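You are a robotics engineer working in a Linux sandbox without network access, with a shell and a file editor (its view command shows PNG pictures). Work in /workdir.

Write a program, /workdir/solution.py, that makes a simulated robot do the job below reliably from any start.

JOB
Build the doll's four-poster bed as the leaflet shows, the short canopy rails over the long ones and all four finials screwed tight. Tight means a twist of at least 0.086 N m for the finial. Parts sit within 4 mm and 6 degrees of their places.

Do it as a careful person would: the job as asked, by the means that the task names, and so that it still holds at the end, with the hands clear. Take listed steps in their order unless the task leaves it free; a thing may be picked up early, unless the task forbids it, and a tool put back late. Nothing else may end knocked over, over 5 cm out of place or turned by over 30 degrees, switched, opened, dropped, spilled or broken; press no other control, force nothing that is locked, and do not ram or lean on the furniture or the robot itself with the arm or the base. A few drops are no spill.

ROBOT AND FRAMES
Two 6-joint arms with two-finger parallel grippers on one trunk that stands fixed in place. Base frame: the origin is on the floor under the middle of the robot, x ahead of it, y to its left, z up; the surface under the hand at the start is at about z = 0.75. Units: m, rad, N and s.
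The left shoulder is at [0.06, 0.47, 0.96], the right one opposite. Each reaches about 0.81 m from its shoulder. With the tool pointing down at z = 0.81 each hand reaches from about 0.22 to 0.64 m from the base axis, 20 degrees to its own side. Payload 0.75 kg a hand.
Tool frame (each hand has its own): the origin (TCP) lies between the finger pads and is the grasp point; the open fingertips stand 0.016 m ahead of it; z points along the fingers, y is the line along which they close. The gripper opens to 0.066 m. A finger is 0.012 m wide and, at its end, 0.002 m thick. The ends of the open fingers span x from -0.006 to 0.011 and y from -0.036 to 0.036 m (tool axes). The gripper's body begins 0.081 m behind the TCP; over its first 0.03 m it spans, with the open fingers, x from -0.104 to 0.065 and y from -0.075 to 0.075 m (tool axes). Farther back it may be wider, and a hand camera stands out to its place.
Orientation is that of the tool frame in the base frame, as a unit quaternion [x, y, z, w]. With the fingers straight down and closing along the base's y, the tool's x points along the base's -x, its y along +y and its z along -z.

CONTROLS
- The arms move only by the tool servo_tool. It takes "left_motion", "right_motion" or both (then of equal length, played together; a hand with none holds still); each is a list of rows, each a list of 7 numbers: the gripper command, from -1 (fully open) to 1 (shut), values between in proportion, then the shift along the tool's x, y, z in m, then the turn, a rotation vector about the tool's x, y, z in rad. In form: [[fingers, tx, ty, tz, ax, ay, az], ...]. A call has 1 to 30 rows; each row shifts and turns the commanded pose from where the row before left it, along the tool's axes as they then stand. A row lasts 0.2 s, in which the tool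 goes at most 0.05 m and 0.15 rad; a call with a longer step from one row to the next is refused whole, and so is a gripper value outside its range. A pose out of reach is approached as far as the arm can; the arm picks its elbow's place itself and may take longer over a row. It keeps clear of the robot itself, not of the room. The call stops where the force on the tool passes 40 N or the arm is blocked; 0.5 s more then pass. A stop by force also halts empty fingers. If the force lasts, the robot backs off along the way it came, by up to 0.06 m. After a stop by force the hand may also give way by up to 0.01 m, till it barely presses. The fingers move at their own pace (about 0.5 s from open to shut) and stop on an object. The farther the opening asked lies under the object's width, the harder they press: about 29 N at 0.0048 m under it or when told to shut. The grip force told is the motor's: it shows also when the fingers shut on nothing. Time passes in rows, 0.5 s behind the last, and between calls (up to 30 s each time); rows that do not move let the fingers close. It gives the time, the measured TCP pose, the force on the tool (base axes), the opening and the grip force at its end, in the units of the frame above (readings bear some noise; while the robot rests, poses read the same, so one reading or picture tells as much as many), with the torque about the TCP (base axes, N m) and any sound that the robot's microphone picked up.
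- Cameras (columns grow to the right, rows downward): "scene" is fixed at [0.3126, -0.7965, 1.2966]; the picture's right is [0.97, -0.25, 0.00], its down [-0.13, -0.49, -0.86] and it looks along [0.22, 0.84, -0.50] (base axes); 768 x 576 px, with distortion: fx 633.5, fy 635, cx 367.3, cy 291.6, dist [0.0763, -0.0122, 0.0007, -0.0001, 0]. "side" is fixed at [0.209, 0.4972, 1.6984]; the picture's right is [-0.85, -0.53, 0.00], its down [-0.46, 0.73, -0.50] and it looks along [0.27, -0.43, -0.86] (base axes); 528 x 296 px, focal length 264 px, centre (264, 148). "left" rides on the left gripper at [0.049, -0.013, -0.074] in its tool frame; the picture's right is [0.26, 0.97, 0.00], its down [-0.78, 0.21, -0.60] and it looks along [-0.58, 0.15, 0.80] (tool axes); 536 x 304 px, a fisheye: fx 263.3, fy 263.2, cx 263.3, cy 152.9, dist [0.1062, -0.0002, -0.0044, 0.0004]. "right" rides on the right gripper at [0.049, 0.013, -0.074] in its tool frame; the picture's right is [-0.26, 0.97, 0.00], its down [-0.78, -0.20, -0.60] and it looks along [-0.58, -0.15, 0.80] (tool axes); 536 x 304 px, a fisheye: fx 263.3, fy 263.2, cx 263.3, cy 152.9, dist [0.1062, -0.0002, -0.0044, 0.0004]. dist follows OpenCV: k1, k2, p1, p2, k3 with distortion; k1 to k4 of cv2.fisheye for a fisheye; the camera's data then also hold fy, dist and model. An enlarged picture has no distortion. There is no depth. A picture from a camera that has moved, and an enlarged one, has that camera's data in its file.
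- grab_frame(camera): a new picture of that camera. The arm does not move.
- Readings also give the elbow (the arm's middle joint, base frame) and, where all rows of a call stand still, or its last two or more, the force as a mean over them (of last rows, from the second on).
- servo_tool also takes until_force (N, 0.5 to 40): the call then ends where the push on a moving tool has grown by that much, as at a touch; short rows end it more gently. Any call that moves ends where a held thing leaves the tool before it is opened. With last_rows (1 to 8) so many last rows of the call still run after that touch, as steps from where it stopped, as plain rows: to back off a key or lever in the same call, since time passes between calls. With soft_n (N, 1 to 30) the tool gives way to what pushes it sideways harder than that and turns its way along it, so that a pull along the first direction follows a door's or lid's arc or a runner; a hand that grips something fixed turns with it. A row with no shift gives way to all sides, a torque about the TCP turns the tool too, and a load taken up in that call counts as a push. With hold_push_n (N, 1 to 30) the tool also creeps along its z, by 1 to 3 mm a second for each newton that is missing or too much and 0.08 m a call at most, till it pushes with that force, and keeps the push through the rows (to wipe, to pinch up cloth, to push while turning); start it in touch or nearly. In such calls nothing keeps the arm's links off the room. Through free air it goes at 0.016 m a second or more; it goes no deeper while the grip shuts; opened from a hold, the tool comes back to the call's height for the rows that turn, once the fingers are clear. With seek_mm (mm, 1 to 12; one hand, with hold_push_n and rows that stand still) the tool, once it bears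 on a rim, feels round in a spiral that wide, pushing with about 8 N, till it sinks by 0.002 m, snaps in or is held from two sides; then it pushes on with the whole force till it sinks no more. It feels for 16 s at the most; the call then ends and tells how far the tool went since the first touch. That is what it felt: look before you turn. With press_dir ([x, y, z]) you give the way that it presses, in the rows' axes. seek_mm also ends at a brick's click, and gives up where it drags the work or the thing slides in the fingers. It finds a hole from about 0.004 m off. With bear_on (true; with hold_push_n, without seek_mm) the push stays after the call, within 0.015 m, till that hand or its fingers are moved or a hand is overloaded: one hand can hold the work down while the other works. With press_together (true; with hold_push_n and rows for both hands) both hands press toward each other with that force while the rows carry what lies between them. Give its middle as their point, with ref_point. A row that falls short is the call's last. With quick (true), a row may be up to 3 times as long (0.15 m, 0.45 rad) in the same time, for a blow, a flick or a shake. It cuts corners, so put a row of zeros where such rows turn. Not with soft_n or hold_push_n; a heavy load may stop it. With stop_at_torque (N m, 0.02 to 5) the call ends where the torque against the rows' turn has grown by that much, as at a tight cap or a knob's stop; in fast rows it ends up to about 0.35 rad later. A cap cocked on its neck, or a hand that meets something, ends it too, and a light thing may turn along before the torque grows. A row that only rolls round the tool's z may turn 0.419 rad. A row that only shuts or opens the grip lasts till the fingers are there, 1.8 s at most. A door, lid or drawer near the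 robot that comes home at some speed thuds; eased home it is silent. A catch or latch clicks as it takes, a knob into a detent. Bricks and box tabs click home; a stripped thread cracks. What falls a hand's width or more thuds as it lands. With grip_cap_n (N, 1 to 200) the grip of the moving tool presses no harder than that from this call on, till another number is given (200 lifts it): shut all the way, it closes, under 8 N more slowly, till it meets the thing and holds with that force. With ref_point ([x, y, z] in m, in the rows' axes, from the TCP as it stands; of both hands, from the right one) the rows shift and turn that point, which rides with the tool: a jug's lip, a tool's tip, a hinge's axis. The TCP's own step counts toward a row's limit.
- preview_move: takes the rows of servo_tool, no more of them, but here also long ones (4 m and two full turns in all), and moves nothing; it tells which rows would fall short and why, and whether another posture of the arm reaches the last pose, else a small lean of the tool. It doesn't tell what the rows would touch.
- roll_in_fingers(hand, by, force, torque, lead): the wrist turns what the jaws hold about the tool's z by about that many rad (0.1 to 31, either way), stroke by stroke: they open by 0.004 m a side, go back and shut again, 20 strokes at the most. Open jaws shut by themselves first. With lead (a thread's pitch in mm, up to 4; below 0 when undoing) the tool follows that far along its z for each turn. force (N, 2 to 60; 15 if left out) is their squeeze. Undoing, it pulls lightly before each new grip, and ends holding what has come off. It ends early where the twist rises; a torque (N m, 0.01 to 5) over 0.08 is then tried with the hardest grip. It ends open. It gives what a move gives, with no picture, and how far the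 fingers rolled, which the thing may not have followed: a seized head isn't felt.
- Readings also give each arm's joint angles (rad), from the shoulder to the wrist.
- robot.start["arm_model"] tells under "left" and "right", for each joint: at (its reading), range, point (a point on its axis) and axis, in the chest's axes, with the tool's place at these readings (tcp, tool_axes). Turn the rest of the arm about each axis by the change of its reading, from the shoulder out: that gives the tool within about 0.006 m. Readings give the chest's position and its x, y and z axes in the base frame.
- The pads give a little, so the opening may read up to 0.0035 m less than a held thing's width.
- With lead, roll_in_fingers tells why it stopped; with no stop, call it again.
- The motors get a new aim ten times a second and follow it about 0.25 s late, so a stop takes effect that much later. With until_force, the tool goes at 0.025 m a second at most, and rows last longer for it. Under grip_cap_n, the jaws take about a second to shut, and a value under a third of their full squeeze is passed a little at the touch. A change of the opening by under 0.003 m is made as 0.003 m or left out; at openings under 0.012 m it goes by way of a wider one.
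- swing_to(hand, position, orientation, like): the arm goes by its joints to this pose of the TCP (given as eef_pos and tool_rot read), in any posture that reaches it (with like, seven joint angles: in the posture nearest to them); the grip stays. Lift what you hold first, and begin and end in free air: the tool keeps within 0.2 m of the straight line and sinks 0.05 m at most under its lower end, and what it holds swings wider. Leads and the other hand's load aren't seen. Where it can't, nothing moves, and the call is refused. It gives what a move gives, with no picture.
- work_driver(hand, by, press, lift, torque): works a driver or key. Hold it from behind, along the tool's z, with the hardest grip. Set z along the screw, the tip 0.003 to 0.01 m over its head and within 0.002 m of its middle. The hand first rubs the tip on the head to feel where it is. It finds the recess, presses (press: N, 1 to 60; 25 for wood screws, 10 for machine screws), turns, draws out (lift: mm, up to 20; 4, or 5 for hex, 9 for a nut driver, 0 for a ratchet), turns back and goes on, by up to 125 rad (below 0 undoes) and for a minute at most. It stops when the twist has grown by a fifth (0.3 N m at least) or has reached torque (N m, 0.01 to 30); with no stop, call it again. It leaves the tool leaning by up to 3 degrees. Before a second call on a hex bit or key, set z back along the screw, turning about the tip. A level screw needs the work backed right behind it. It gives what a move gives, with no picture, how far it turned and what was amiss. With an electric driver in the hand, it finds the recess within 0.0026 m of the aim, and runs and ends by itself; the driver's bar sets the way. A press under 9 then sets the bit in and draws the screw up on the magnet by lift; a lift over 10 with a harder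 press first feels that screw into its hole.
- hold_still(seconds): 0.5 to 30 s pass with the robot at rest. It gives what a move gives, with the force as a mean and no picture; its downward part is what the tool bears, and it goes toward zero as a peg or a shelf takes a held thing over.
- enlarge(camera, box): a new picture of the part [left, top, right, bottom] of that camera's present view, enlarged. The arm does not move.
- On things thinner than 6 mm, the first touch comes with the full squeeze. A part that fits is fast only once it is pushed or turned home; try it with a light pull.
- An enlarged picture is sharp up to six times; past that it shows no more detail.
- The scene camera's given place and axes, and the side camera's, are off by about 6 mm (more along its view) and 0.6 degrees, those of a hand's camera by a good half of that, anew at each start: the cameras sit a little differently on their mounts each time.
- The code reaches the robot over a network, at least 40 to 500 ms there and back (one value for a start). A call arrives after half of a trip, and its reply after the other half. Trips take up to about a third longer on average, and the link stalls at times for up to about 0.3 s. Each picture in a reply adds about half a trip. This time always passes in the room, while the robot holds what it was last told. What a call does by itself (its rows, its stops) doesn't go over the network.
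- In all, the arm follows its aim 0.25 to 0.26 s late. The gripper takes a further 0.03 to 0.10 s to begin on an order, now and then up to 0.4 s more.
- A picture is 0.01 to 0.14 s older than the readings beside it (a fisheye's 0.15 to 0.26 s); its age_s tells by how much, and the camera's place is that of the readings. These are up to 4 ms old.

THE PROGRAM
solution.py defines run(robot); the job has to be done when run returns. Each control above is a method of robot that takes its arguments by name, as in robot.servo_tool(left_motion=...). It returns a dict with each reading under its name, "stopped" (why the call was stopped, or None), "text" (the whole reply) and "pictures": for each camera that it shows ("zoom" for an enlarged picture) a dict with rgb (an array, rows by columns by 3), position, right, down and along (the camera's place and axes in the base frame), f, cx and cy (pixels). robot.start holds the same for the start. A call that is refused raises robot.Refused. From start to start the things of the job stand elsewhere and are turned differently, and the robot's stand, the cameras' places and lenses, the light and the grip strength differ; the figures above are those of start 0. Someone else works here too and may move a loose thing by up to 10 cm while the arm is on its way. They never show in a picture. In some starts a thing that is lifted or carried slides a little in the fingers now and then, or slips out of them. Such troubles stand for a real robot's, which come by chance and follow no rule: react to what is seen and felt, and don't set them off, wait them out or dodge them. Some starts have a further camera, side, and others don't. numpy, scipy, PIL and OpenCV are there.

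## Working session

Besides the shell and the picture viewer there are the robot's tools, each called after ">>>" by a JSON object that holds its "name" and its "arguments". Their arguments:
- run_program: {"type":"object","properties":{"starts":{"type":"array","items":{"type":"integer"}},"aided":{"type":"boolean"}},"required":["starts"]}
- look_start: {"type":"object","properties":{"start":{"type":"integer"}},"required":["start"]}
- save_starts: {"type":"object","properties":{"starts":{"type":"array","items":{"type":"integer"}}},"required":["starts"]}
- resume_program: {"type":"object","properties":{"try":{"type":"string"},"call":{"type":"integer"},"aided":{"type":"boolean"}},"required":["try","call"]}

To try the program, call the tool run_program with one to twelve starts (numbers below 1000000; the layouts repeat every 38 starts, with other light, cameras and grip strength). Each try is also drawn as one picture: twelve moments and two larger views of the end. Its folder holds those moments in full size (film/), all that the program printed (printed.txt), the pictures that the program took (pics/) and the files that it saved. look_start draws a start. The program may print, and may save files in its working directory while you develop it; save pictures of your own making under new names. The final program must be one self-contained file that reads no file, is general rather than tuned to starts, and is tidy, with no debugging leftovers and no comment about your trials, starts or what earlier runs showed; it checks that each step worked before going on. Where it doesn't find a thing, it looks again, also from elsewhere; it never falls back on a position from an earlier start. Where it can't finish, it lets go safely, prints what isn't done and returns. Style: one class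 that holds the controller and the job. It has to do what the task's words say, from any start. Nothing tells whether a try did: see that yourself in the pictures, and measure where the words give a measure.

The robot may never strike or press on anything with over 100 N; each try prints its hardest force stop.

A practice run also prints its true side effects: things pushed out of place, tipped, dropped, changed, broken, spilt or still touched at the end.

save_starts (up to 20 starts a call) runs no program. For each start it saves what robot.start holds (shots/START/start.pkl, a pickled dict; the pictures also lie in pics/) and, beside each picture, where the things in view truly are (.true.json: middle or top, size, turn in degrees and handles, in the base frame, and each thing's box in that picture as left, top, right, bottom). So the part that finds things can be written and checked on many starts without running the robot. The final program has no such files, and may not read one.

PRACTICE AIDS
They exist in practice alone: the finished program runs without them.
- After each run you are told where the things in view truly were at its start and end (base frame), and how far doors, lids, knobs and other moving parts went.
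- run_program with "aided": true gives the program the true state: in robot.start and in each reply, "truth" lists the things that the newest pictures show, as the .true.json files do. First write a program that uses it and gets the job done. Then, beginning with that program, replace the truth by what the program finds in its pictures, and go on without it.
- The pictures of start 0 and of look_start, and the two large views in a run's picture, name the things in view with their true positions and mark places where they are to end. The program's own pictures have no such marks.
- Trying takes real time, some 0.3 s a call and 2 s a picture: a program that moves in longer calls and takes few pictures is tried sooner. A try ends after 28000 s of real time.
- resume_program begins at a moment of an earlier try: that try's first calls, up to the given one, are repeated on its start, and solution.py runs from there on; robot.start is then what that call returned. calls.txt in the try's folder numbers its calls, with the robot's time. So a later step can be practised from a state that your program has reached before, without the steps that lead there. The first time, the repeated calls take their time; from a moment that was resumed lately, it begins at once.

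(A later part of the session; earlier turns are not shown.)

>>> {"name": "resume_program", "arguments": {"try": "012_start0", "call": 654, "aided": true}}

```text
start 0: the program ran to its end; ended at 2087 s after 292 calls; force stops 0; side effects: none; picture: runs/016_start0/film.png
truly, at the start (base frame, m): doll bed frame middle [0.512, 0.051, 0.78], turned -94.0 degrees; bed slat middle [0.326, 0.361, 0.771], turned -94.0 degrees; bed slat middle [0.384, 0.357, 0.771], turned -94.0 degrees; bed slat middle [0.442, 0.353, 0.771], turned -94.0 degrees; bed slat middle [0.5, 0.349, 0.771], turned -94.0 degrees; doll bed headboard middle [0.45, -0.21, 0.811], turned -90.0 degrees; doll bed footboard middle [0.45, -0.3, 0.793], turned -90.0 degrees; bedpost middle [0.585, -0.171, 0.853], turned -90.0 degrees; bedpost middle [0.585, -0.227, 0.853], turned -90.0 degrees; bedpost middle [0.585, -0.283, 0.853], turned -90.0 degrees; bedpost middle [0.585, -0.339, 0.853], turned -90.0 degrees; long canopy rail middle [0.305, 0.044, 0.77], turned -94.0 degrees; short canopy rail middle [0.556, 0.345, 0.77], turned -94.0 degrees; long canopy rail middle [0.356, 0.04, 0.77], turned -94.0 degrees; short canopy rail middle [0.61, 0.341, 0.77], turned -94.0 degrees; finial middle [0.335, -0.171, 0.771], turned -90.0 degrees
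truly, at the end (base frame, m): doll bed frame middle [0.517, 0.019, 0.78], turned -120.0 degrees; bed slat middle [0.503, -0.006, 0.805], turned 150.0 degrees; bed slat middle [0.561, 0.094, 0.805], turned -30.0 degrees; bed slat middle [0.532, 0.044, 0.805], turned -30.0 degrees; bed slat middle [0.474, -0.056, 0.805], turned -30.0 degrees; doll bed headboard middle [0.585, 0.136, 0.845], turned 60.0 degrees; doll bed footboard middle [0.45, -0.098, 0.827], turned -120.0 degrees; bedpost middle [0.381, -0.058, 0.887], turned -30.0 degrees; bedpost middle [0.519, -0.138, 0.887], turned -122.0 degrees; bedpost middle [0.516, 0.176, 0.887], turned -120.0 degrees; bedpost middle [0.654, 0.096, 0.888], turned -30.0 degrees; long canopy rail middle [0.448, 0.058, 0.962], turned -120.0 degrees; short canopy rail middle [0.579, 0.125, 0.97], turned -38.0 degrees; long canopy rail middle [0.586, -0.021, 0.962], turned -120.0 degrees; short canopy rail middle [0.449, -0.098, 0.97], turned 149.0 degrees; finial middle [0.414, -0.052, 0.807], turned -32.0 degrees
```

```bash
cd /workdir; cat runs/016_start0/log.txt | grep -v -E "trk |see " | sed "s/  */ /g; s/'centre': //; s/'//g" | cut -c1-170
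```

```text
#13 === STEP 16 finial 07:24:34
#13 pick right 30 (-8,0,15 t55 w21)
#19 clasp right opening 19.3 of 21.0
#31 lower -3 [-0.3 -0.6 8. ] -> [0.7 0.7 0.2] sd [1.9 2.9 1.9] aside [0.]
#34 lower -3 [0.7 0.7 0.2] -> [-0.1 -0.1 0.1] sd [2.5 4.9 2.2] aside [0.]
#44 stroke right 16 55.00000000000001 [ 36.5 91.4 60.4 95. 133.4 -134.6 86.6 86.5 69.1 -90. 127.3 134.8]
#47 cap 4 tz -0.028 open 19.5 gf 1.9 [-0.5 0.5 -1.7] [133.9 80.1 229.8] [([0.517, 0.049, 0.78], -94.0), ([0.335, -0.171, 0.771], -90.0)]
#50 cap 4 tz -0.046 open 19.5 gf 1.9 [-1.5 0.6 -0.8] [134.2 80.2 229.5] [([0.517, 0.049, 0.78], -94.0), ([0.335, -0.171, 0.771], -90.0)]
#53 cap 4 tz 0.007 open 20.0 gf 2.8 [-0. -0.3 0.1] [134.9 80.3 229.2] [([0.517, 0.049, 0.78], -94.0), ([0.335, -0.171, 0.771], -90.0)]
#56 cap 4 tz -0.012 open 20.9 gf 3.5 [-1.1 1.4 -1.3] [135.1 80.4 228.9] [([0.517, 0.049, 0.78], -94.0), ([0.335, -0.171, 0.771], -90.0)]
#59 cap 4 tz -0.034 open 20.0 gf 4.4 [-0.5 0.4 0.2] [136.6 80.4 228.3] [([0.517, 0.049, 0.78], -94.0), ([0.335, -0.171, 0.771], -90.0)]
#62 cap 4 tz 0.010 open 20.4 gf 2.7 [-0.9 0.2 -0.3] [135.1 80.4 228.2] [([0.517, 0.049, 0.78], -94.0), ([0.335, -0.171, 0.771], -90.0)]
#65 cap 4 tz 0.001 open 20.4 gf 3.4 [-0.5 1.3 -0.3] [134.9 80.5 227.9] [([0.517, 0.049, 0.78], -94.0), ([0.335, -0.171, 0.771], -90.0)]
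#68 cap 4 tz -0.073 open 19.3 gf 2.9 [-1.4 0.4 -0.6] [134.9 80.4 227.6] [([0.517, 0.049, 0.78], -94.0), ([0.335, -0.171, 0.771], -90.0)]
#71 cap 4 tz -0.053 open 20.7 gf 3.3 [ 0.1 1. -0.2] [135. 80.5 227.4] [([0.517, 0.049, 0.78], -94.0), ([0.335, -0.171, 0.771], -90.0)]
#74 cap 4 tz -0.002 open 20.2 gf 3.5 [ 0.2 0.1 -1.1] [135. 80.5 227.1] [([0.517, 0.049, 0.78], -94.0), ([0.335, -0.171, 0.771], -90.0)]
#77 cap 4 tz -0.054 open 20.3 gf 2.9 [-0.5 1.3 -1. ] [134.8 80.5 226.9] [([0.517, 0.049, 0.78], -94.0), ([0.335, -0.171, 0.771], -90.0)]
#80 cap 4 tz -0.026 open 20.6 gf 5.2 [0.1 0.6 0.4] [135.9 80.7 226.4] [([0.517, 0.049, 0.78], -94.0), ([0.335, -0.171, 0.771], -90.0)]
#83 cap 4 tz -0.045 open 19.9 gf 3.4 [-0.4 -0.1 -1. ] [135.6 80.6 226.2] [([0.517, 0.049, 0.78], -94.0), ([0.335, -0.171, 0.771], -90.0)]
#86 cap 4 tz -0.071 open 20.0 gf 2.4 [-0.1 1.7 -0.6] [135.3 80.5 225.9] [([0.517, 0.049, 0.78], -94.0), ([0.335, -0.171, 0.771], -90.0)]
#89 cap 4 tz -0.055 open 20.9 gf 3.4 [-0.7 1.4 -0.5] [135.1 80.6 225.7] [([0.517, 0.049, 0.78], -94.0), ([0.335, -0.171, 0.771], -90.0)]
#92 cap 4 tz -0.053 open 20.0 gf 3.9 [-0.6 1.3 -1. ] [135.2 80.6 225.4] [([0.517, 0.049, 0.78], -94.0), ([0.335, -0.171, 0.771], -90.0)]
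#95 cap 4 tz -0.008 open 20.4 gf 2.9 [-0.1 1.1 -0.4] [135.1 80.6 225.1] [([0.517, 0.049, 0.78], -94.0), ([0.335, -0.171, 0.771], -90.0)]
#98 cap 4 tz -0.061 open 20.6 gf 3.7 [-0.9 1.4 0.1] [135.1 80.6 224.9] [([0.517, 0.049, 0.78], -94.0), ([0.335, -0.171, 0.771], -90.0)]
#101 cap 4 tz -0.009 open 19.7 gf 5.1 [-1.8 1.3 -0.5] [135.6 80.6 224.6] [([0.517, 0.049, 0.78], -94.0), ([0.335, -0.171, 0.771], -90.0)]
#104 cap 4 tz -0.034 open 20.7 gf 2.8 [-1. 1.3 0.1] [135.5 80.6 224.3] [([0.517, 0.049, 0.78], -94.0), ([0.335, -0.171, 0.771], -90.0)]
#107 cap 4 tz -0.055 open 20.4 gf 2.2 [ 0.5 -0.2 0.3] [135.2 80.6 224. ] [([0.517, 0.049, 0.78], -94.0), ([0.335, -0.171, 0.771], -90.0)]
#110 cap 4 tz -0.009 open 20.2 gf 3.5 [-0.5 0.6 0.5] [135. 80.6 224. ] [([0.517, 0.049, 0.78], -94.0), ([0.335, -0.171, 0.771], -90.0)]
#113 cap 4 tz -0.068 open 20.3 gf 1.9 [ 0.5 -0.5 0.6] [135. 80.7 224. ] [([0.517, 0.049, 0.78], -94.0), ([0.335, -0.171, 0.771], -90.0)]
#116 cap 4 tz 0.072 open 20.6 gf 3.0 [-1.1 0.1 0.4] [134.8 80.7 224.1] [([0.517, 0.049, 0.78], -94.0), ([0.335, -0.171, 0.771], -90.0)]
#119 cap 4 tz 0.021 open 20.4 gf 2.7 [-0.2 -0.5 0.1] [134.8 80.7 224.1] [([0.517, 0.049, 0.78], -94.0), ([0.335, -0.171, 0.771], -90.0)]
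#122 cap 6 tz 0.025 open 20.4 gf 4.2 [ 0.9 -0.2 0.3] [135.1 80.7 224. ] [([0.517, 0.049, 0.78], -94.0), ([0.335, -0.171, 0.771], -90.0)]
#125 cap 6 tz 0.047 open 20.2 gf 3.7 [-0.1 0.1 0.1] [135.1 80.7 224. ] [([0.517, 0.049, 0.78], -94.0), ([0.335, -0.171, 0.771], -90.0)]
#128 cap 8 tz 0.082 open 19.9 gf 6.1 [ 1.4 -0.6 0.3] [135.3 79. 223.9] [([0.516, 0.048, 0.78], -95.0), ([0.335, -0.171, 0.771], -90.0)]
#131 cap 8 tz 0.044 open 20.4 gf 7.3 [-0.8 -0.7 0. ] [135.6 78.9 224. ] [([0.516, 0.048, 0.78], -95.0), ([0.335, -0.171, 0.771], -90.0)]
#134 cap 10 tz -0.076 open 19.6 gf 8.5 [ 0.2 -0.4 0.1] [135.3 78.9 224.1] [([0.514, 0.048, 0.78], -96.0), ([0.335, -0.171, 0.771], -90.0)]
#137 cap 10 tz -0.098 open 19.0 gf 8.5 [ 2. -1.2 0.2] [135.7 79.1 224. ] [([0.512, 0.047, 0.78], -96.0), ([0.335, -0.171, 0.771], -90.0)]
#140 LOST frame 9 q0.27 r140:125/0.27 h3 [ 0. -0. 0. 0. 0. 0.] 0.27 0.61 0.59
#140 LOST post 25 q0.04 r140:106/0.04 h3 [0. 0. 0. 0. 0. 0.] 0.04 0.04 0.04
#140 cap 13 tz 0.035 open 16.8 gf 11.3 [ 1.9 -2.1 0.9] [141.3 73.9 223.9] [([0.507, 0.045, 0.78], -98.0), ([0.335, -0.171, 0.771], -90.0)]
#143 LOST frame 9 q0.28 r143:126/0.28 h3 [ 0. -0. 0. 0. 0. 0.] 0.28 0.28 0.28
#143 LOST post 25 q0.03 r143:102/0.03 h3 [0. 0. 0. 0. 0. 0.] 0.03 0.03 0.03
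#143 cap 13 tz -0.006 open 16.7 gf 11.4 [ 1.5 -0.9 0.8] [142.2 70.4 224. ] [([0.504, 0.044, 0.78], -100.0), ([0.335, -0.171, 0.771], -90.0)]
#146 LOST frame 9 q0.23 r146:143/0.23 h3 [0. 0. 0. 0. 0. 0.] 0.23 0.23 0.23
#146 LOST post 25 q0.26 r146:103/0.26 h3 [ 0. -0. 0. 0. 0. 0.] 0.26 0.26 0.26
#146 cap 16 tz -0.002 open 16.7 gf 15.0 [ 1. -2.1 0.8] [142.8 64.8 224.2] [([0.501, 0.042, 0.78], -101.0), ([0.335, -0.171, 0.771], -90.0)]
#149 LOST frame 9 q0.14 r149:168/0.14 h3 [0. 0. 0. 0. 0. 0.] 0.14 0.14 0.14
#149 LOST post 25 q0.30 r149:89/0.30 h3 [0. 0. 0. 0. 0. 0.] 0.30 0.30 0.30
#149 cap 16 tz 0.044 open 16.2 gf 13.8 [ 3.2 -3.2 1.2] [154.2 58.1 223.9] [([0.498, 0.041, 0.78], -102.0), ([0.335, -0.171, 0.771], -90.0)]
#152 LOST frame 9 q0.12 r152:226/0.12 h3 [0. 0. 0. 0. 0. 0.] 0.12 0.12 0.12
#152 LOST short rail 20 q0.18 r152:229/0.18 h3 [0. 0. 0. 0. 0. 0.] 0.18 0.18 0.18
#152 LOST post 25 q0.23 r152:94/0.23 h3 [0. 0. 0. 0. 0. 0.] 0.23 0.23 0.23
#152 cap 20 tz 0.022 open 14.1 gf 15.8 [ 2.7 -3.5 1.7] [164.9 50. 224. ] [([0.496, 0.034, 0.78], -106.0), ([0.335, -0.171, 0.771], -90.0)]
#155 LOST frame 9 q0.11 r155:255/0.11 h3 [0. 0. 0. 0. 0. 0.] 0.11 0.11 0.11
#155 LOST short rail 20 q0.12 r155:185/0.12 h3 [0. 0. 0. 0. 0. 0.] 0.12 0.12 0.12
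#155 LOST post 25 q0.17 r155:115/0.17 h3 [0. 0. 0. 0. 0. 0.] 0.17 0.17 0.17
#155 cap 20 tz 0.022 open 14.1 gf 16.2 [ 3.7 -1.7 2.3] [176.7 42.2 223.9] [([0.496, 0.026, 0.78], -109.0), ([0.335, -0.171, 0.771], -90.0)]
#158 LOST frame 9 q0.20 r158:268/0.20 h3 [0. 0. 0. 0. 0. 0.] 0.20 0.20 0.20
#158 LOST short rail 20 q0.21 r158:171/0.21 h3 [0. 0. 0. 0. 0. 0.] 0.21 0.21 0.21
#158 cap 25 tz 0.008 open 15.0 gf 19.5 [ 2.4 -3.4 1.3] [187.8 35.4 224. ] [([0.495, 0.022, 0.78], -111.0), ([0.334, -0.173, 0.771], -90.0)]
#161 LOST frame 9 q0.07 r161:260/0.07 h3 [-0. 0. 0. 0. 0. 0.] 0.07 0.07 0.07
#161 LOST short rail 20 q0.15 r161:122/0.15 h3 [0. 0. 0. 0. 0. 0.] 0.15 0.15 0.15
#161 cap 200 tz -0.098 open 15.1 gf 29.1 [ 2.6 -3. 5.9] [187.7 29.7 223.9] [([0.517, 0.019, 0.78], -120.0), ([0.334, -0.176, 0.771], -91.0)]
#162 DONE [-52.7 50.3 -5.8 17.5 10.5 -3.6]
#162 === STEP 17 finial 07:43:11
#162 pick right 29 (0,0,20 t0 w21)
#167 clasp right opening 18.8 of 21.0
#172 LOST frame 9 q0.12 r172:120/0.12 h3 [ 0. -0. 0. 0. 0. 0.] 0.12 0.12 0.12
#172 LOST short rail 20 q0.08 r172:92/0.08 h3 [0. 0. 0. 0. 0. 0.] 0.08 0.08 0.08
#176 LOST frame 9 q0.07 l175:91/0.06 r176:123/0.08 h5 [ 0. -0. 0. 0. 0. 0.] 0.07 0.07 0.07 0.07 0.07
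#176 LOST long rail 12 q0.14 l175:161/0.18 r176:131/0.08 h5 [0. 0. 0. 0. 0. 0.] 0.14 0.14 0.14 0.14 0.14
#176 LOST short rail 20 q0.07 l175:130/0.07 r176:91/0.05 h5 [0. 0. 0. 0. 0. 0.] 0.07 0.07 0.07 0.07 0.07
#176 LOST post 24 q0.20 l175:94/0.20 h5 [0. 0. 0. 0. 0. 0.] 0.20 0.20 0.20 0.20 0.20
#179 LOST frame 9 q0.07 l178:40/0.04 r179:121/0.09 h5 [0. 0. 0. 0. 0. 0.] 0.07 0.07 0.07 0.07 0.07
#179 LOST long rail 12 q0.11 l178:165/0.12 r179:130/0.09 h5 [0. 0. 0. 0. 0. 0.] 0.11 0.11 0.11 0.11 0.36
#179 LOST short rail 20 q0.09 l178:107/0.10 r179:91/0.07 h5 [0. 0. 0. 0. 0. 0.] 0.09 0.09 0.09 0.09 0.09
#179 LOST post 24 q0.12 l178:88/0.12 h5 [0. 0. 0. 0. 0. 0.] 0.12 0.12 0.12 0.12 0.12
#183 LOST frame 9 q0.10 l182:83/0.10 r183:93/0.11 h5 [0. 0. 0. 0. 0. 0.] 0.10 0.10 0.10 0.10 0.10
#183 LOST long rail 12 q0.15 l182:169/0.12 r183:95/0.18 h5 [ 0. -0. 0. 0. 0. 0.] 0.15 0.25 0.15 0.31 0.32
#183 LOST short rail 20 q0.09 l182:59/0.07 r183:79/0.10 h5 [0. 0. 0. 0. 0. 0.] 0.09 0.09 0.09 0.09 0.09
#183 LOST post 24 q0.07 l182:107/0.07 h5 [-0. 0. 0. 0. 0. 0.] 0.07 0.07 0.07 0.07 0.07
#186 LOST frame 9 q0.05 l185:153/0.05 r186:93/0.06 h5 [0. 0. 0. 0. 0. 0.] 0.05 0.05 0.05 0.05 0.05
#186 LOST long rail 12 q0.19 l185:187/0.17 r186:95/0.23 h5 [0. 0. 0. 0. 0. 0.] 0.19 0.19 0.19 0.35 0.34
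#186 LOST short rail 20 q0.09 l185:55/0.09 r186:79/0.10 h5 [0. 0. 0. 0. 0. 0.] 0.09 0.09 0.09 0.09 0.09
#186 LOST post 24 q0.10 l185:144/0.10 h5 [ 0. -0. 0. 0. 0. 0.] 0.10 0.10 0.10 0.10 0.10
#189 LOST frame 9 q0.08 l188:115/0.10 r189:91/0.05 h5 [-0. 0. 0. 0. 0. 0.] 0.08 0.08 0.08 0.08 0.08
#189 LOST long rail 12 q0.17 l188:183/0.14 r189:96/0.22 h5 [0. 0. 0. 0. 0. 0.] 0.17 0.28 0.17 0.35 0.35
#189 LOST short rail 20 q0.13 l188:86/0.18 r189:79/0.08 h5 [0. 0. 0. 0. 0. 0.] 0.13 0.13 0.13 0.13 0.13
#189 LOST post 24 q0.13 l188:82/0.13 h5 [0. 0. 0. 0. 0. 0.] 0.13 0.13 0.13 0.13 0.13
#189 lower -3 [-0.7 0.2 6.7] -> [ 0.1 0.5 -1.5] sd [6.8 7.3 4.1] aside [0.]
#192 LOST frame 9 q0.08 l191:124/0.10 r192:97/0.06 h5 [ 0. -0. 0. 0. 0. 0.] 0.08 0.08 0.08 0.08 0.08
#192 LOST long rail 12 q0.19 l191:179/0.15 r192:96/0.28 h5 [0. 0. 0. 0. 0. 0.] 0.19 0.19 0.19 0.37 0.37
#192 LOST short rail 20 q0.10 l191:72/0.10 r192:79/0.10 h5 [0. 0. 0. 0. 0. 0.] 0.10 0.10 0.10 0.10 0.10
#192 LOST post 24 q0.08 l191:97/0.08 h5 [-0. 0. 0. 0. 0. 0.] 0.08 0.08 0.08 0.08 0.08
#196 LOST frame 9 q0.08 r196:98/0.08 h5 [ 0. -0. 0. 0. 0. 0.] 0.08 0.08 0.08 0.08 0.08
#196 LOST long rail 12 q0.21 l195:131/0.10 r196:97/0.35 h5 [0. 0. 0. 0. 0. 0.] 0.21 0.21 0.21 0.34 0.35
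#196 LOST short rail 20 q0.08 l195:182/0.09 r196:79/0.06 h5 [0. 0. 0. 0. 0. 0.] 0.08 0.08 0.08 0.08 0.54
#196 LOST post 24 q0.08 l195:51/0.08 h5 [0. 0. 0. 0. 0. 0.] 0.08 0.08 0.08 0.08 0.08
#199 LOST frame 9 q0.06 r199:98/0.06 h5 [0. 0. 0. 0. 0. 0.] 0.06 0.06 0.06 0.06 0.06
#199 LOST long rail 12 q0.12 l198:136/0.02 r199:97/0.26 h5 [0. 0. 0. 0. 0. 0.] 0.12 0.12 0.12 0.26 0.26
#199 LOST post 24 q0.00 l198:28/0.00 h5 [0. 0. 0. 0. 0. 0.] 0.00 0.00 0.00 0.00 0.00
#199 lower -3 [ 0.1 0.5 -1.5] -> [-0.8 -0.6 -4.3] sd [7.2 7.9 4. ] aside [0.]
#204 LOST frame 9 q0.10 r204:174/0.10 h5 [0. 0. 0. 0. 0. 0.] 0.10 0.10 0.10 0.10 0.10
#204 LOST long rail 12 q0.06 l203:141/0.02 r204:142/0.09 h5 [0. 0. 0. 0. 0. 0.] 0.06 0.06 0.06 0.06 0.06
#204 LOST post 24 q0.04 l203:28/0.04 h5 [-0. 0. 0. 0. 0. 0.] 0.04 0.04 0.04 0.04 0.04
#207 LOST frame 9 q0.10 r207:298/0.10 h3 [-0. 0. 0. 0. 0. 0.] 0.10 0.10 0.10
#207 LOST long rail 12 q0.20 r207:156/0.20 h3 [-0. 0. 0. 0. 0. 0.] 0.20 0.20 0.20
#207 LOST post 24 q0.11 r207:54/0.11 h3 [0. 0. 0. 0. 0. 0.] 0.11 0.11 0.11
#208 stroke right 45 0.0 [ 82.7 64.8 81.9 2.6 166. -285.6 82.4 64.8 82. 2.6 166. 290.1]
#213 LOST frame 9 q0.10 r213:272/0.10 h3 [0. 0. 0. 0. 0. 0.] 0.10 0.10 0.10
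#213 LOST long rail 12 q0.20 r213:151/0.20 h3 [0. 0. 0. 0. 0. 0.] 0.20 0.20 0.20
#213 LOST post 24 q0.20 r213:60/0.20 h3 [ 0. -0. 0. 0. 0. 0.] 0.20 0.20 0.20
#213 cap 4 tz -0.030 open 20.4 gf 3.6 [0.1 0.8 0.4] [132.6 -79.1 224.1] [([0.517, 0.019, 0.78], -120.0), ([0.419, -0.075, 0.987], 97.0)]
#218 LOST frame 9 q0.10 r218:267/0.10 h3 [-0. 0. 0. 0. 0. 0.] 0.10 0.10 0.10
#218 LOST long rail 12 q0.14 r218:154/0.14 h3 [0. 0. 0. 0. 0. 0.] 0.14 0.14 0.14
#218 LOST post 24 q0.15 r218:63/0.15 h3 [0. 0. 0. 0. 0. 0.] 0.15 0.15 0.15
#218 cap 4 tz -0.034 open 19.2 gf 4.7 [0.3 0.3 0.5] [132.5 -78.4 224.1] [([0.517, 0.019, 0.78], -120.0), ([0.42, -0.075, 0.987], 129.0)]
#223 LOST frame 9 q0.12 r223:271/0.12 h3 [0. 0. 0. 0. 0. 0.] 0.12 0.12 0.12
#223 LOST long rail 12 q0.25 r223:154/0.25 h3 [-0. 0. 0. 0. 0. 0.] 0.25 0.25 0.25
#223 LOST post 24 q0.11 r223:62/0.11 h3 [-0. 0. 0. 0. 0. 0.] 0.11 0.11 0.11
#223 cap 4 tz -0.045 open 20.4 gf 2.6 [0.1 0.3 0.2] [132.2 -78.3 224.1] [([0.517, 0.019, 0.78], -120.0), ([0.42, -0.075, 0.987], 162.0)]
#228 LOST frame 9 q0.11 r228:265/0.11 h3 [0. 0. 0. 0. 0. 0.] 0.11 0.11 0.11
#228 LOST long rail 12 q0.18 r228:156/0.18 h3 [0. 0. 0. 0. 0. 0.] 0.18 0.18 0.18
#228 LOST post 24 q0.17 r228:64/0.17 h3 [0. 0. 0. 0. 0. 0.] 0.17 0.17 0.17
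#228 cap 4 tz -0.036 open 20.7 gf 3.7 [-1.4 -0.3 0.6] [132.8 -79.5 224.1] [([0.517, 0.019, 0.78], -120.0), ([0.419, -0.076, 0.987], -161.0)]
#233 LOST frame 9 q0.12 r233:273/0.12 h3 [ 0. -0. 0. 0. 0. 0.] 0.12 0.12 0.12
#233 LOST long rail 12 q0.19 r233:154/0.19 h3 [0. 0. 0. 0. 0. 0.] 0.19 0.19 0.19
#233 LOST post 24 q0.11 r233:60/0.11 h3 [0. 0. 0. 0. 0. 0.] 0.11 0.11 0.11
#233 cap 4 tz -0.005 open 19.9 gf 2.7 [-0.8 1.1 0. ] [133.3 -80.9 224. ] [([0.517, 0.019, 0.78], -120.0), ([0.417, -0.076, 0.987], -136.0)]
#238 LOST frame 9 q0.09 r238:260/0.09 h3 [0. 0. 0. 0. 0. 0.] 0.09 0.09 0.09
#238 LOST long rail 12 q0.15 r238:152/0.15 h3 [-0. 0. 0. 0. 0. 0.] 0.15 0.15 0.15
#238 LOST post 24 q0.11 r238:62/0.11 h3 [0. 0. 0. 0. 0. 0.] 0.11 0.11 0.11
#238 cap 4 tz -0.069 open 19.9 gf 3.2 [-0.6 0.6 1. ] [134.1 -82.2 224.1] [([0.517, 0.019, 0.78], -120.0), ([0.416, -0.077, 0.987], -101.0)]
#243 LOST frame 9 q0.09 r243:270/0.09 h3 [0. 0. 0. 0. 0. 0.] 0.09 0.09 0.09
#243 LOST long rail 12 q0.10 r243:150/0.10 h3 [0. 0. 0. 0. 0. 0.] 0.10 0.10 0.10
#243 LOST post 24 q0.12 r243:58/0.12 h3 [0. 0. 0. 0. 0. 0.] 0.12 0.12 0.12
#243 cap 4 tz -0.046 open 20.4 gf 3.2 [-0.6 1.4 -0.8] [134.4 -83.5 224.1] [([0.517, 0.019, 0.78], -120.0), ([0.415, -0.077, 0.987], -66.0)]
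#246 LOST frame 9 q0.09 r246:280/0.09 h3 [-0. 0. 0. 0. 0. 0.] 0.09 0.09 0.09
#246 LOST long rail 12 q0.14 r246:149/0.14 h3 [ 0. -0. 0. 0. 0. 0.] 0.14 0.14 0.14
#246 LOST post 24 q0.07 r246:54/0.07 h3 [0. 0. 0. 0. 0. 0.] 0.07 0.07 0.07
#246 cap 4 tz -0.034 open 20.6 gf 3.2 [-0.5 1.3 1.1] [132.1 -84.8 224. ] [([0.517, 0.019, 0.78], -120.0), ([0.414, -0.074, 0.987], -149.0)]
#249 LOST frame 9 q0.10 r249:263/0.10 h3 [0. 0. 0. 0. 0. 0.] 0.10 0.10 0.10
#249 LOST long rail 12 q0.14 r249:158/0.14 h3 [0. 0. 0. 0. 0. 0.] 0.14 0.14 0.14
#249 LOST post 24 q0.08 r249:63/0.08 h3 [0. 0. 0. 0. 0. 0.] 0.08 0.08 0.08
#249 cap 4 tz -0.025 open 20.9 gf 3.4 [-1.6 1.4 1.3] [131.7 -85.3 224. ] [([0.517, 0.019, 0.78], -120.0), ([0.413, -0.074, 0.987], 129.0)]
#252 LOST frame 9 q0.10 r252:264/0.10 h3 [ 0. -0. 0. 0. 0. 0.] 0.10 0.10 0.10
#252 LOST long rail 12 q0.15 r252:160/0.15 h3 [0. 0. 0. 0. 0. 0.] 0.15 0.15 0.15
#252 LOST post 24 q0.09 r252:59/0.09 h3 [0. 0. 0. 0. 0. 0.] 0.09 0.09 0.09
#252 cap 6 tz 0.015 open 20.3 gf 8.2 [-1.1 1. 0.5] [129.8 -87. 224.1] [([0.517, 0.019, 0.78], -120.0), ([0.412, -0.072, 0.987], 48.0)]
#255 LOST frame 9 q0.07 r255:269/0.07 h3 [0. 0. 0. 0. 0. 0.] 0.07 0.07 0.07
#255 LOST long rail 12 q0.16 r255:163/0.16 h3 [ 0. -0. 0. 0. 0. 0.] 0.16 0.16 0.16
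#255 LOST post 24 q0.07 r255:63/0.07 h3 [0. 0. 0. 0. 0. 0.] 0.07 0.07 0.07
#255 cap 6 tz -0.043 open 20.0 gf 5.5 [-0.5 0.8 1.7] [127.5 -88.4 224.1] [([0.517, 0.019, 0.78], -120.0), ([0.411, -0.069, 0.987], -36.0)]
#258 LOST frame 9 q0.13 r258:300/0.13 h3 [0. 0. 0. 0. 0. 0.] 0.13 0.13 0.13
#258 LOST long rail 12 q0.16 r258:167/0.16 h3 [0. 0. 0. 0. 0. 0.] 0.16 0.16 0.16
#258 LOST post 24 q0.09 r258:85/0.09 h3 [0. 0. 0. 0. 0. 0.] 0.09 0.09 0.09
#258 cap 8 tz -0.024 open 19.7 gf 7.5 [-0.5 1.2 0.5] [127.5 -88.4 224. ] [([0.517, 0.019, 0.78], -120.0), ([0.411, -0.069, 0.987], -119.0)]
#261 LOST frame 9 q0.12 r261:309/0.12 h3 [0. 0. 0. 0. 0. 0.] 0.12 0.12 0.12
#261 LOST long rail 12 q0.16 r261:166/0.16 h3 [0. 0. 0. 0. 0. 0.] 0.16 0.16 0.16
#261 LOST post 24 q0.12 r261:82/0.12 h3 [0. 0. 0. 0. 0. 0.] 0.12 0.12 0.12
#261 cap 8 tz -0.037 open 20.2 gf 5.0 [-0.6 1.8 1. ] [125.2 -89.5 224.2] [([0.517, 0.019, 0.78], -120.0), ([0.409, -0.067, 0.987], 158.0)]
#264 LOST frame 9 q0.13 r264:311/0.13 h3 [0. 0. 0. 0. 0. 0.] 0.13 0.13 0.13
#264 LOST long rail 12 q0.16 r264:171/0.16 h3 [0. 0. 0. 0. 0. 0.] 0.16 0.16 0.16
#264 LOST post 24 q0.07 r264:81/0.07 h3 [ 0. -0. 0. 0. 0. 0.] 0.07 0.07 0.07
#264 cap 10 tz -0.011 open 20.3 gf 7.9 [-1.2 0.3 0.5] [124.5 -91.2 224.1] [([0.517, 0.019, 0.78], -120.0), ([0.408, -0.066, 0.987], 76.0)]
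#267 LOST frame 9 q0.10 r267:302/0.10 h3 [0. 0. 0. 0. 0. 0.] 0.10 0.10 0.10
#267 LOST long rail 12 q0.16 r267:170/0.16 h3 [0. 0. 0. 0. 0. 0.] 0.16 0.16 0.16
#267 LOST post 24 q0.07 r267:81/0.07 h3 [0. 0. 0. 0. 0. 0.] 0.07 0.07 0.07
#267 cap 10 tz -0.052 open 20.4 gf 8.5 [0.6 1.2 1.9] [123.1 -91. 224.1] [([0.517, 0.019, 0.78], -120.0), ([0.408, -0.064, 0.987], -7.0)]
#269 TEXT heard: thud
#270 LOST frame 9 q0.14 r270:302/0.14 h3 [0. 0. 0. 0. 0. 0.] 0.14 0.14 0.14
#270 LOST long rail 12 q0.17 r270:174/0.17 h3 [0. 0. 0. 0. 0. 0.] 0.17 0.17 0.17
#270 LOST post 24 q0.08 r270:79/0.08 h3 [0. 0. 0. 0. 0. 0.] 0.08 0.08 0.08
#270 LOST finial 29 q0.05 r270:72/0.05 h3 [0. 0. 0. 0. 0. 0.] 0.05 0.05 0.05
#270 cap 13 tz -0.032 open 20.2 gf 10.7 [0.8 1. 1.6] [123.1 -90.9 224. ] [([0.517, 0.019, 0.78], -120.0), ([0.414, -0.052, 0.807], -32.0)]
#273 LOST frame 9 q0.11 r273:300/0.11 h3 [0. 0. 0. 0. 0. 0.] 0.11 0.11 0.11
#273 LOST long rail 12 q0.12 r273:173/0.12 h3 [0. 0. 0. 0. 0. 0.] 0.12 0.12 0.12
#273 LOST post 24 q0.09 r273:88/0.09 h3 [0. 0. 0. 0. 0. 0.] 0.09 0.09 0.09
#273 LOST finial 29 q0.07 r273:75/0.07 h3 [0. 0. 0. 0. 0. 0.] 0.07 0.07 0.07
#273 cap 13 tz -0.039 open 0.0 gf 23.0 [-0.6 0.8 0.8] [123.1 -91. 224. ] [([0.517, 0.019, 0.78], -120.0), ([0.414, -0.052, 0.807], -32.0)]
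#276 LOST frame 9 q0.09 r276:303/0.09 h3 [0. 0. 0. 0. 0. 0.] 0.09 0.09 0.09
#276 LOST long rail 12 q0.16 r276:174/0.16 h3 [0. 0. 0. 0. 0. 0.] 0.16 0.16 0.16
#276 LOST post 24 q0.15 r276:82/0.15 h3 [ 0. -0. 0. 0. 0. 0.] 0.15 0.15 0.15
#276 LOST finial 29 q0.07 r276:74/0.07 h3 [-0. 0. 0. 0. 0. 0.] 0.07 0.07 0.07
#276 cap 16 tz -0.007 open 0.1 gf 0.0 [-1.1 1.8 0.9] [123.1 -91. 224. ] [([0.517, 0.019, 0.78], -120.0), ([0.414, -0.052, 0.807], -32.0)]
#279 LOST frame 9 q0.10 r279:316/0.10 h3 [0. 0. 0. 0. 0. 0.] 0.10 0.10 0.10
#279 LOST long rail 12 q0.15 r279:175/0.15 h3 [0. 0. 0. 0. 0. 0.] 0.15 0.15 0.15
#279 LOST post 24 q0.08 r279:78/0.08 h3 [0. 0. 0. 0. 0. 0.] 0.08 0.08 0.08
#279 LOST finial 29 q0.07 r279:72/0.07 h3 [0. 0. 0. 0. 0. 0.] 0.07 0.07 0.07
#279 cap 16 tz -0.031 open 0.8 gf 0.0 [0.9 1.4 0.5] [123.1 -91. 224. ] [([0.517, 0.019, 0.78], -120.0), ([0.414, -0.052, 0.807], -32.0)]
#282 LOST frame 9 q0.14 r282:309/0.14 h3 [0. 0. 0. 0. 0. 0.] 0.14 0.14 0.14
#282 LOST long rail 12 q0.13 r282:174/0.13 h3 [0. 0. 0. 0. 0. 0.] 0.13 0.13 0.13
#282 LOST post 24 q0.09 r282:82/0.09 h3 [-0. -0. 0. 0. 0. 0.] 0.09 0.09 0.09
#282 LOST finial 29 q0.05 r282:74/0.05 h3 [0. 0. 0. 0. 0. 0.] 0.05 0.05 0.05
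#282 cap 20 tz -0.027 open 0.0 gf 3.8 [-0.7 1.6 0.7] [123.1 -91. 224. ] [([0.517, 0.019, 0.78], -120.0), ([0.414, -0.052, 0.807], -32.0)]
#285 LOST frame 9 q0.11 r285:310/0.11 h3 [0. 0. 0. 0. 0. 0.] 0.11 0.11 0.11
#285 LOST long rail 12 q0.15 r285:175/0.15 h3 [0. 0. 0. 0. 0. 0.] 0.15 0.15 0.15
#285 LOST post 24 q0.09 r285:82/0.09 h3 [0. 0. 0. 0. 0. 0.] 0.09 0.09 0.09
#285 LOST finial 29 q0.03 r285:74/0.03 h3 [-0. 0. 0. 0. 0. 0.] 0.03 0.03 0.03
#285 cap 20 tz 0.002 open 0.0 gf 4.8 [-0.8 1.5 0.6] [123.1 -91. 224. ] [([0.517, 0.019, 0.78], -120.0), ([0.414, -0.052, 0.807], -32.0)]
#288 LOST frame 9 q0.12 r288:298/0.12 h3 [0. 0. 0. 0. 0. 0.] 0.12 0.12 0.12
#288 LOST long rail 12 q0.16 r288:174/0.16 h3 [0. 0. 0. 0. 0. 0.] 0.16 0.16 0.16
#288 LOST post 24 q0.04 r288:81/0.04 h3 [0. 0. 0. 0. 0. 0.] 0.04 0.04 0.04
#288 LOST finial 29 q0.05 r288:77/0.05 h3 [0. 0. 0. 0. 0. 0.] 0.05 0.05 0.05
#288 cap 25 tz -0.052 open 0.0 gf 12.4 [-0.2 1.9 2. ] [123.1 -91. 224. ] [([0.517, 0.019, 0.78], -120.0), ([0.414, -0.052, 0.807], -32.0)]
#291 LOST frame 9 q0.14 r291:314/0.14 h3 [-0. 0. 0. 0. 0. 0.] 0.14 0.14 0.14
#291 LOST long rail 12 q0.14 r291:174/0.14 h3 [0. 0. 0. 0. 0. 0.] 0.14 0.14 0.14
#291 LOST post 24 q0.10 r291:79/0.10 h3 [0. 0. 0. 0. 0. 0.] 0.10 0.10 0.10
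#291 LOST finial 29 q0.01 r291:72/0.01 h3 [0. 0. 0. 0. 0. 0.] 0.01 0.01 0.01
#291 cap 200 tz -0.049 open 0.0 gf 22.4 [-0.2 1.1 1.7] [123.1 -91. 224. ] [([0.517, 0.019, 0.78], -120.0), ([0.414, -0.052, 0.807], -32.0)]
#292 DONE [ 13.7 -8.6 -5.7 -10.4 10.6 5.4]
```

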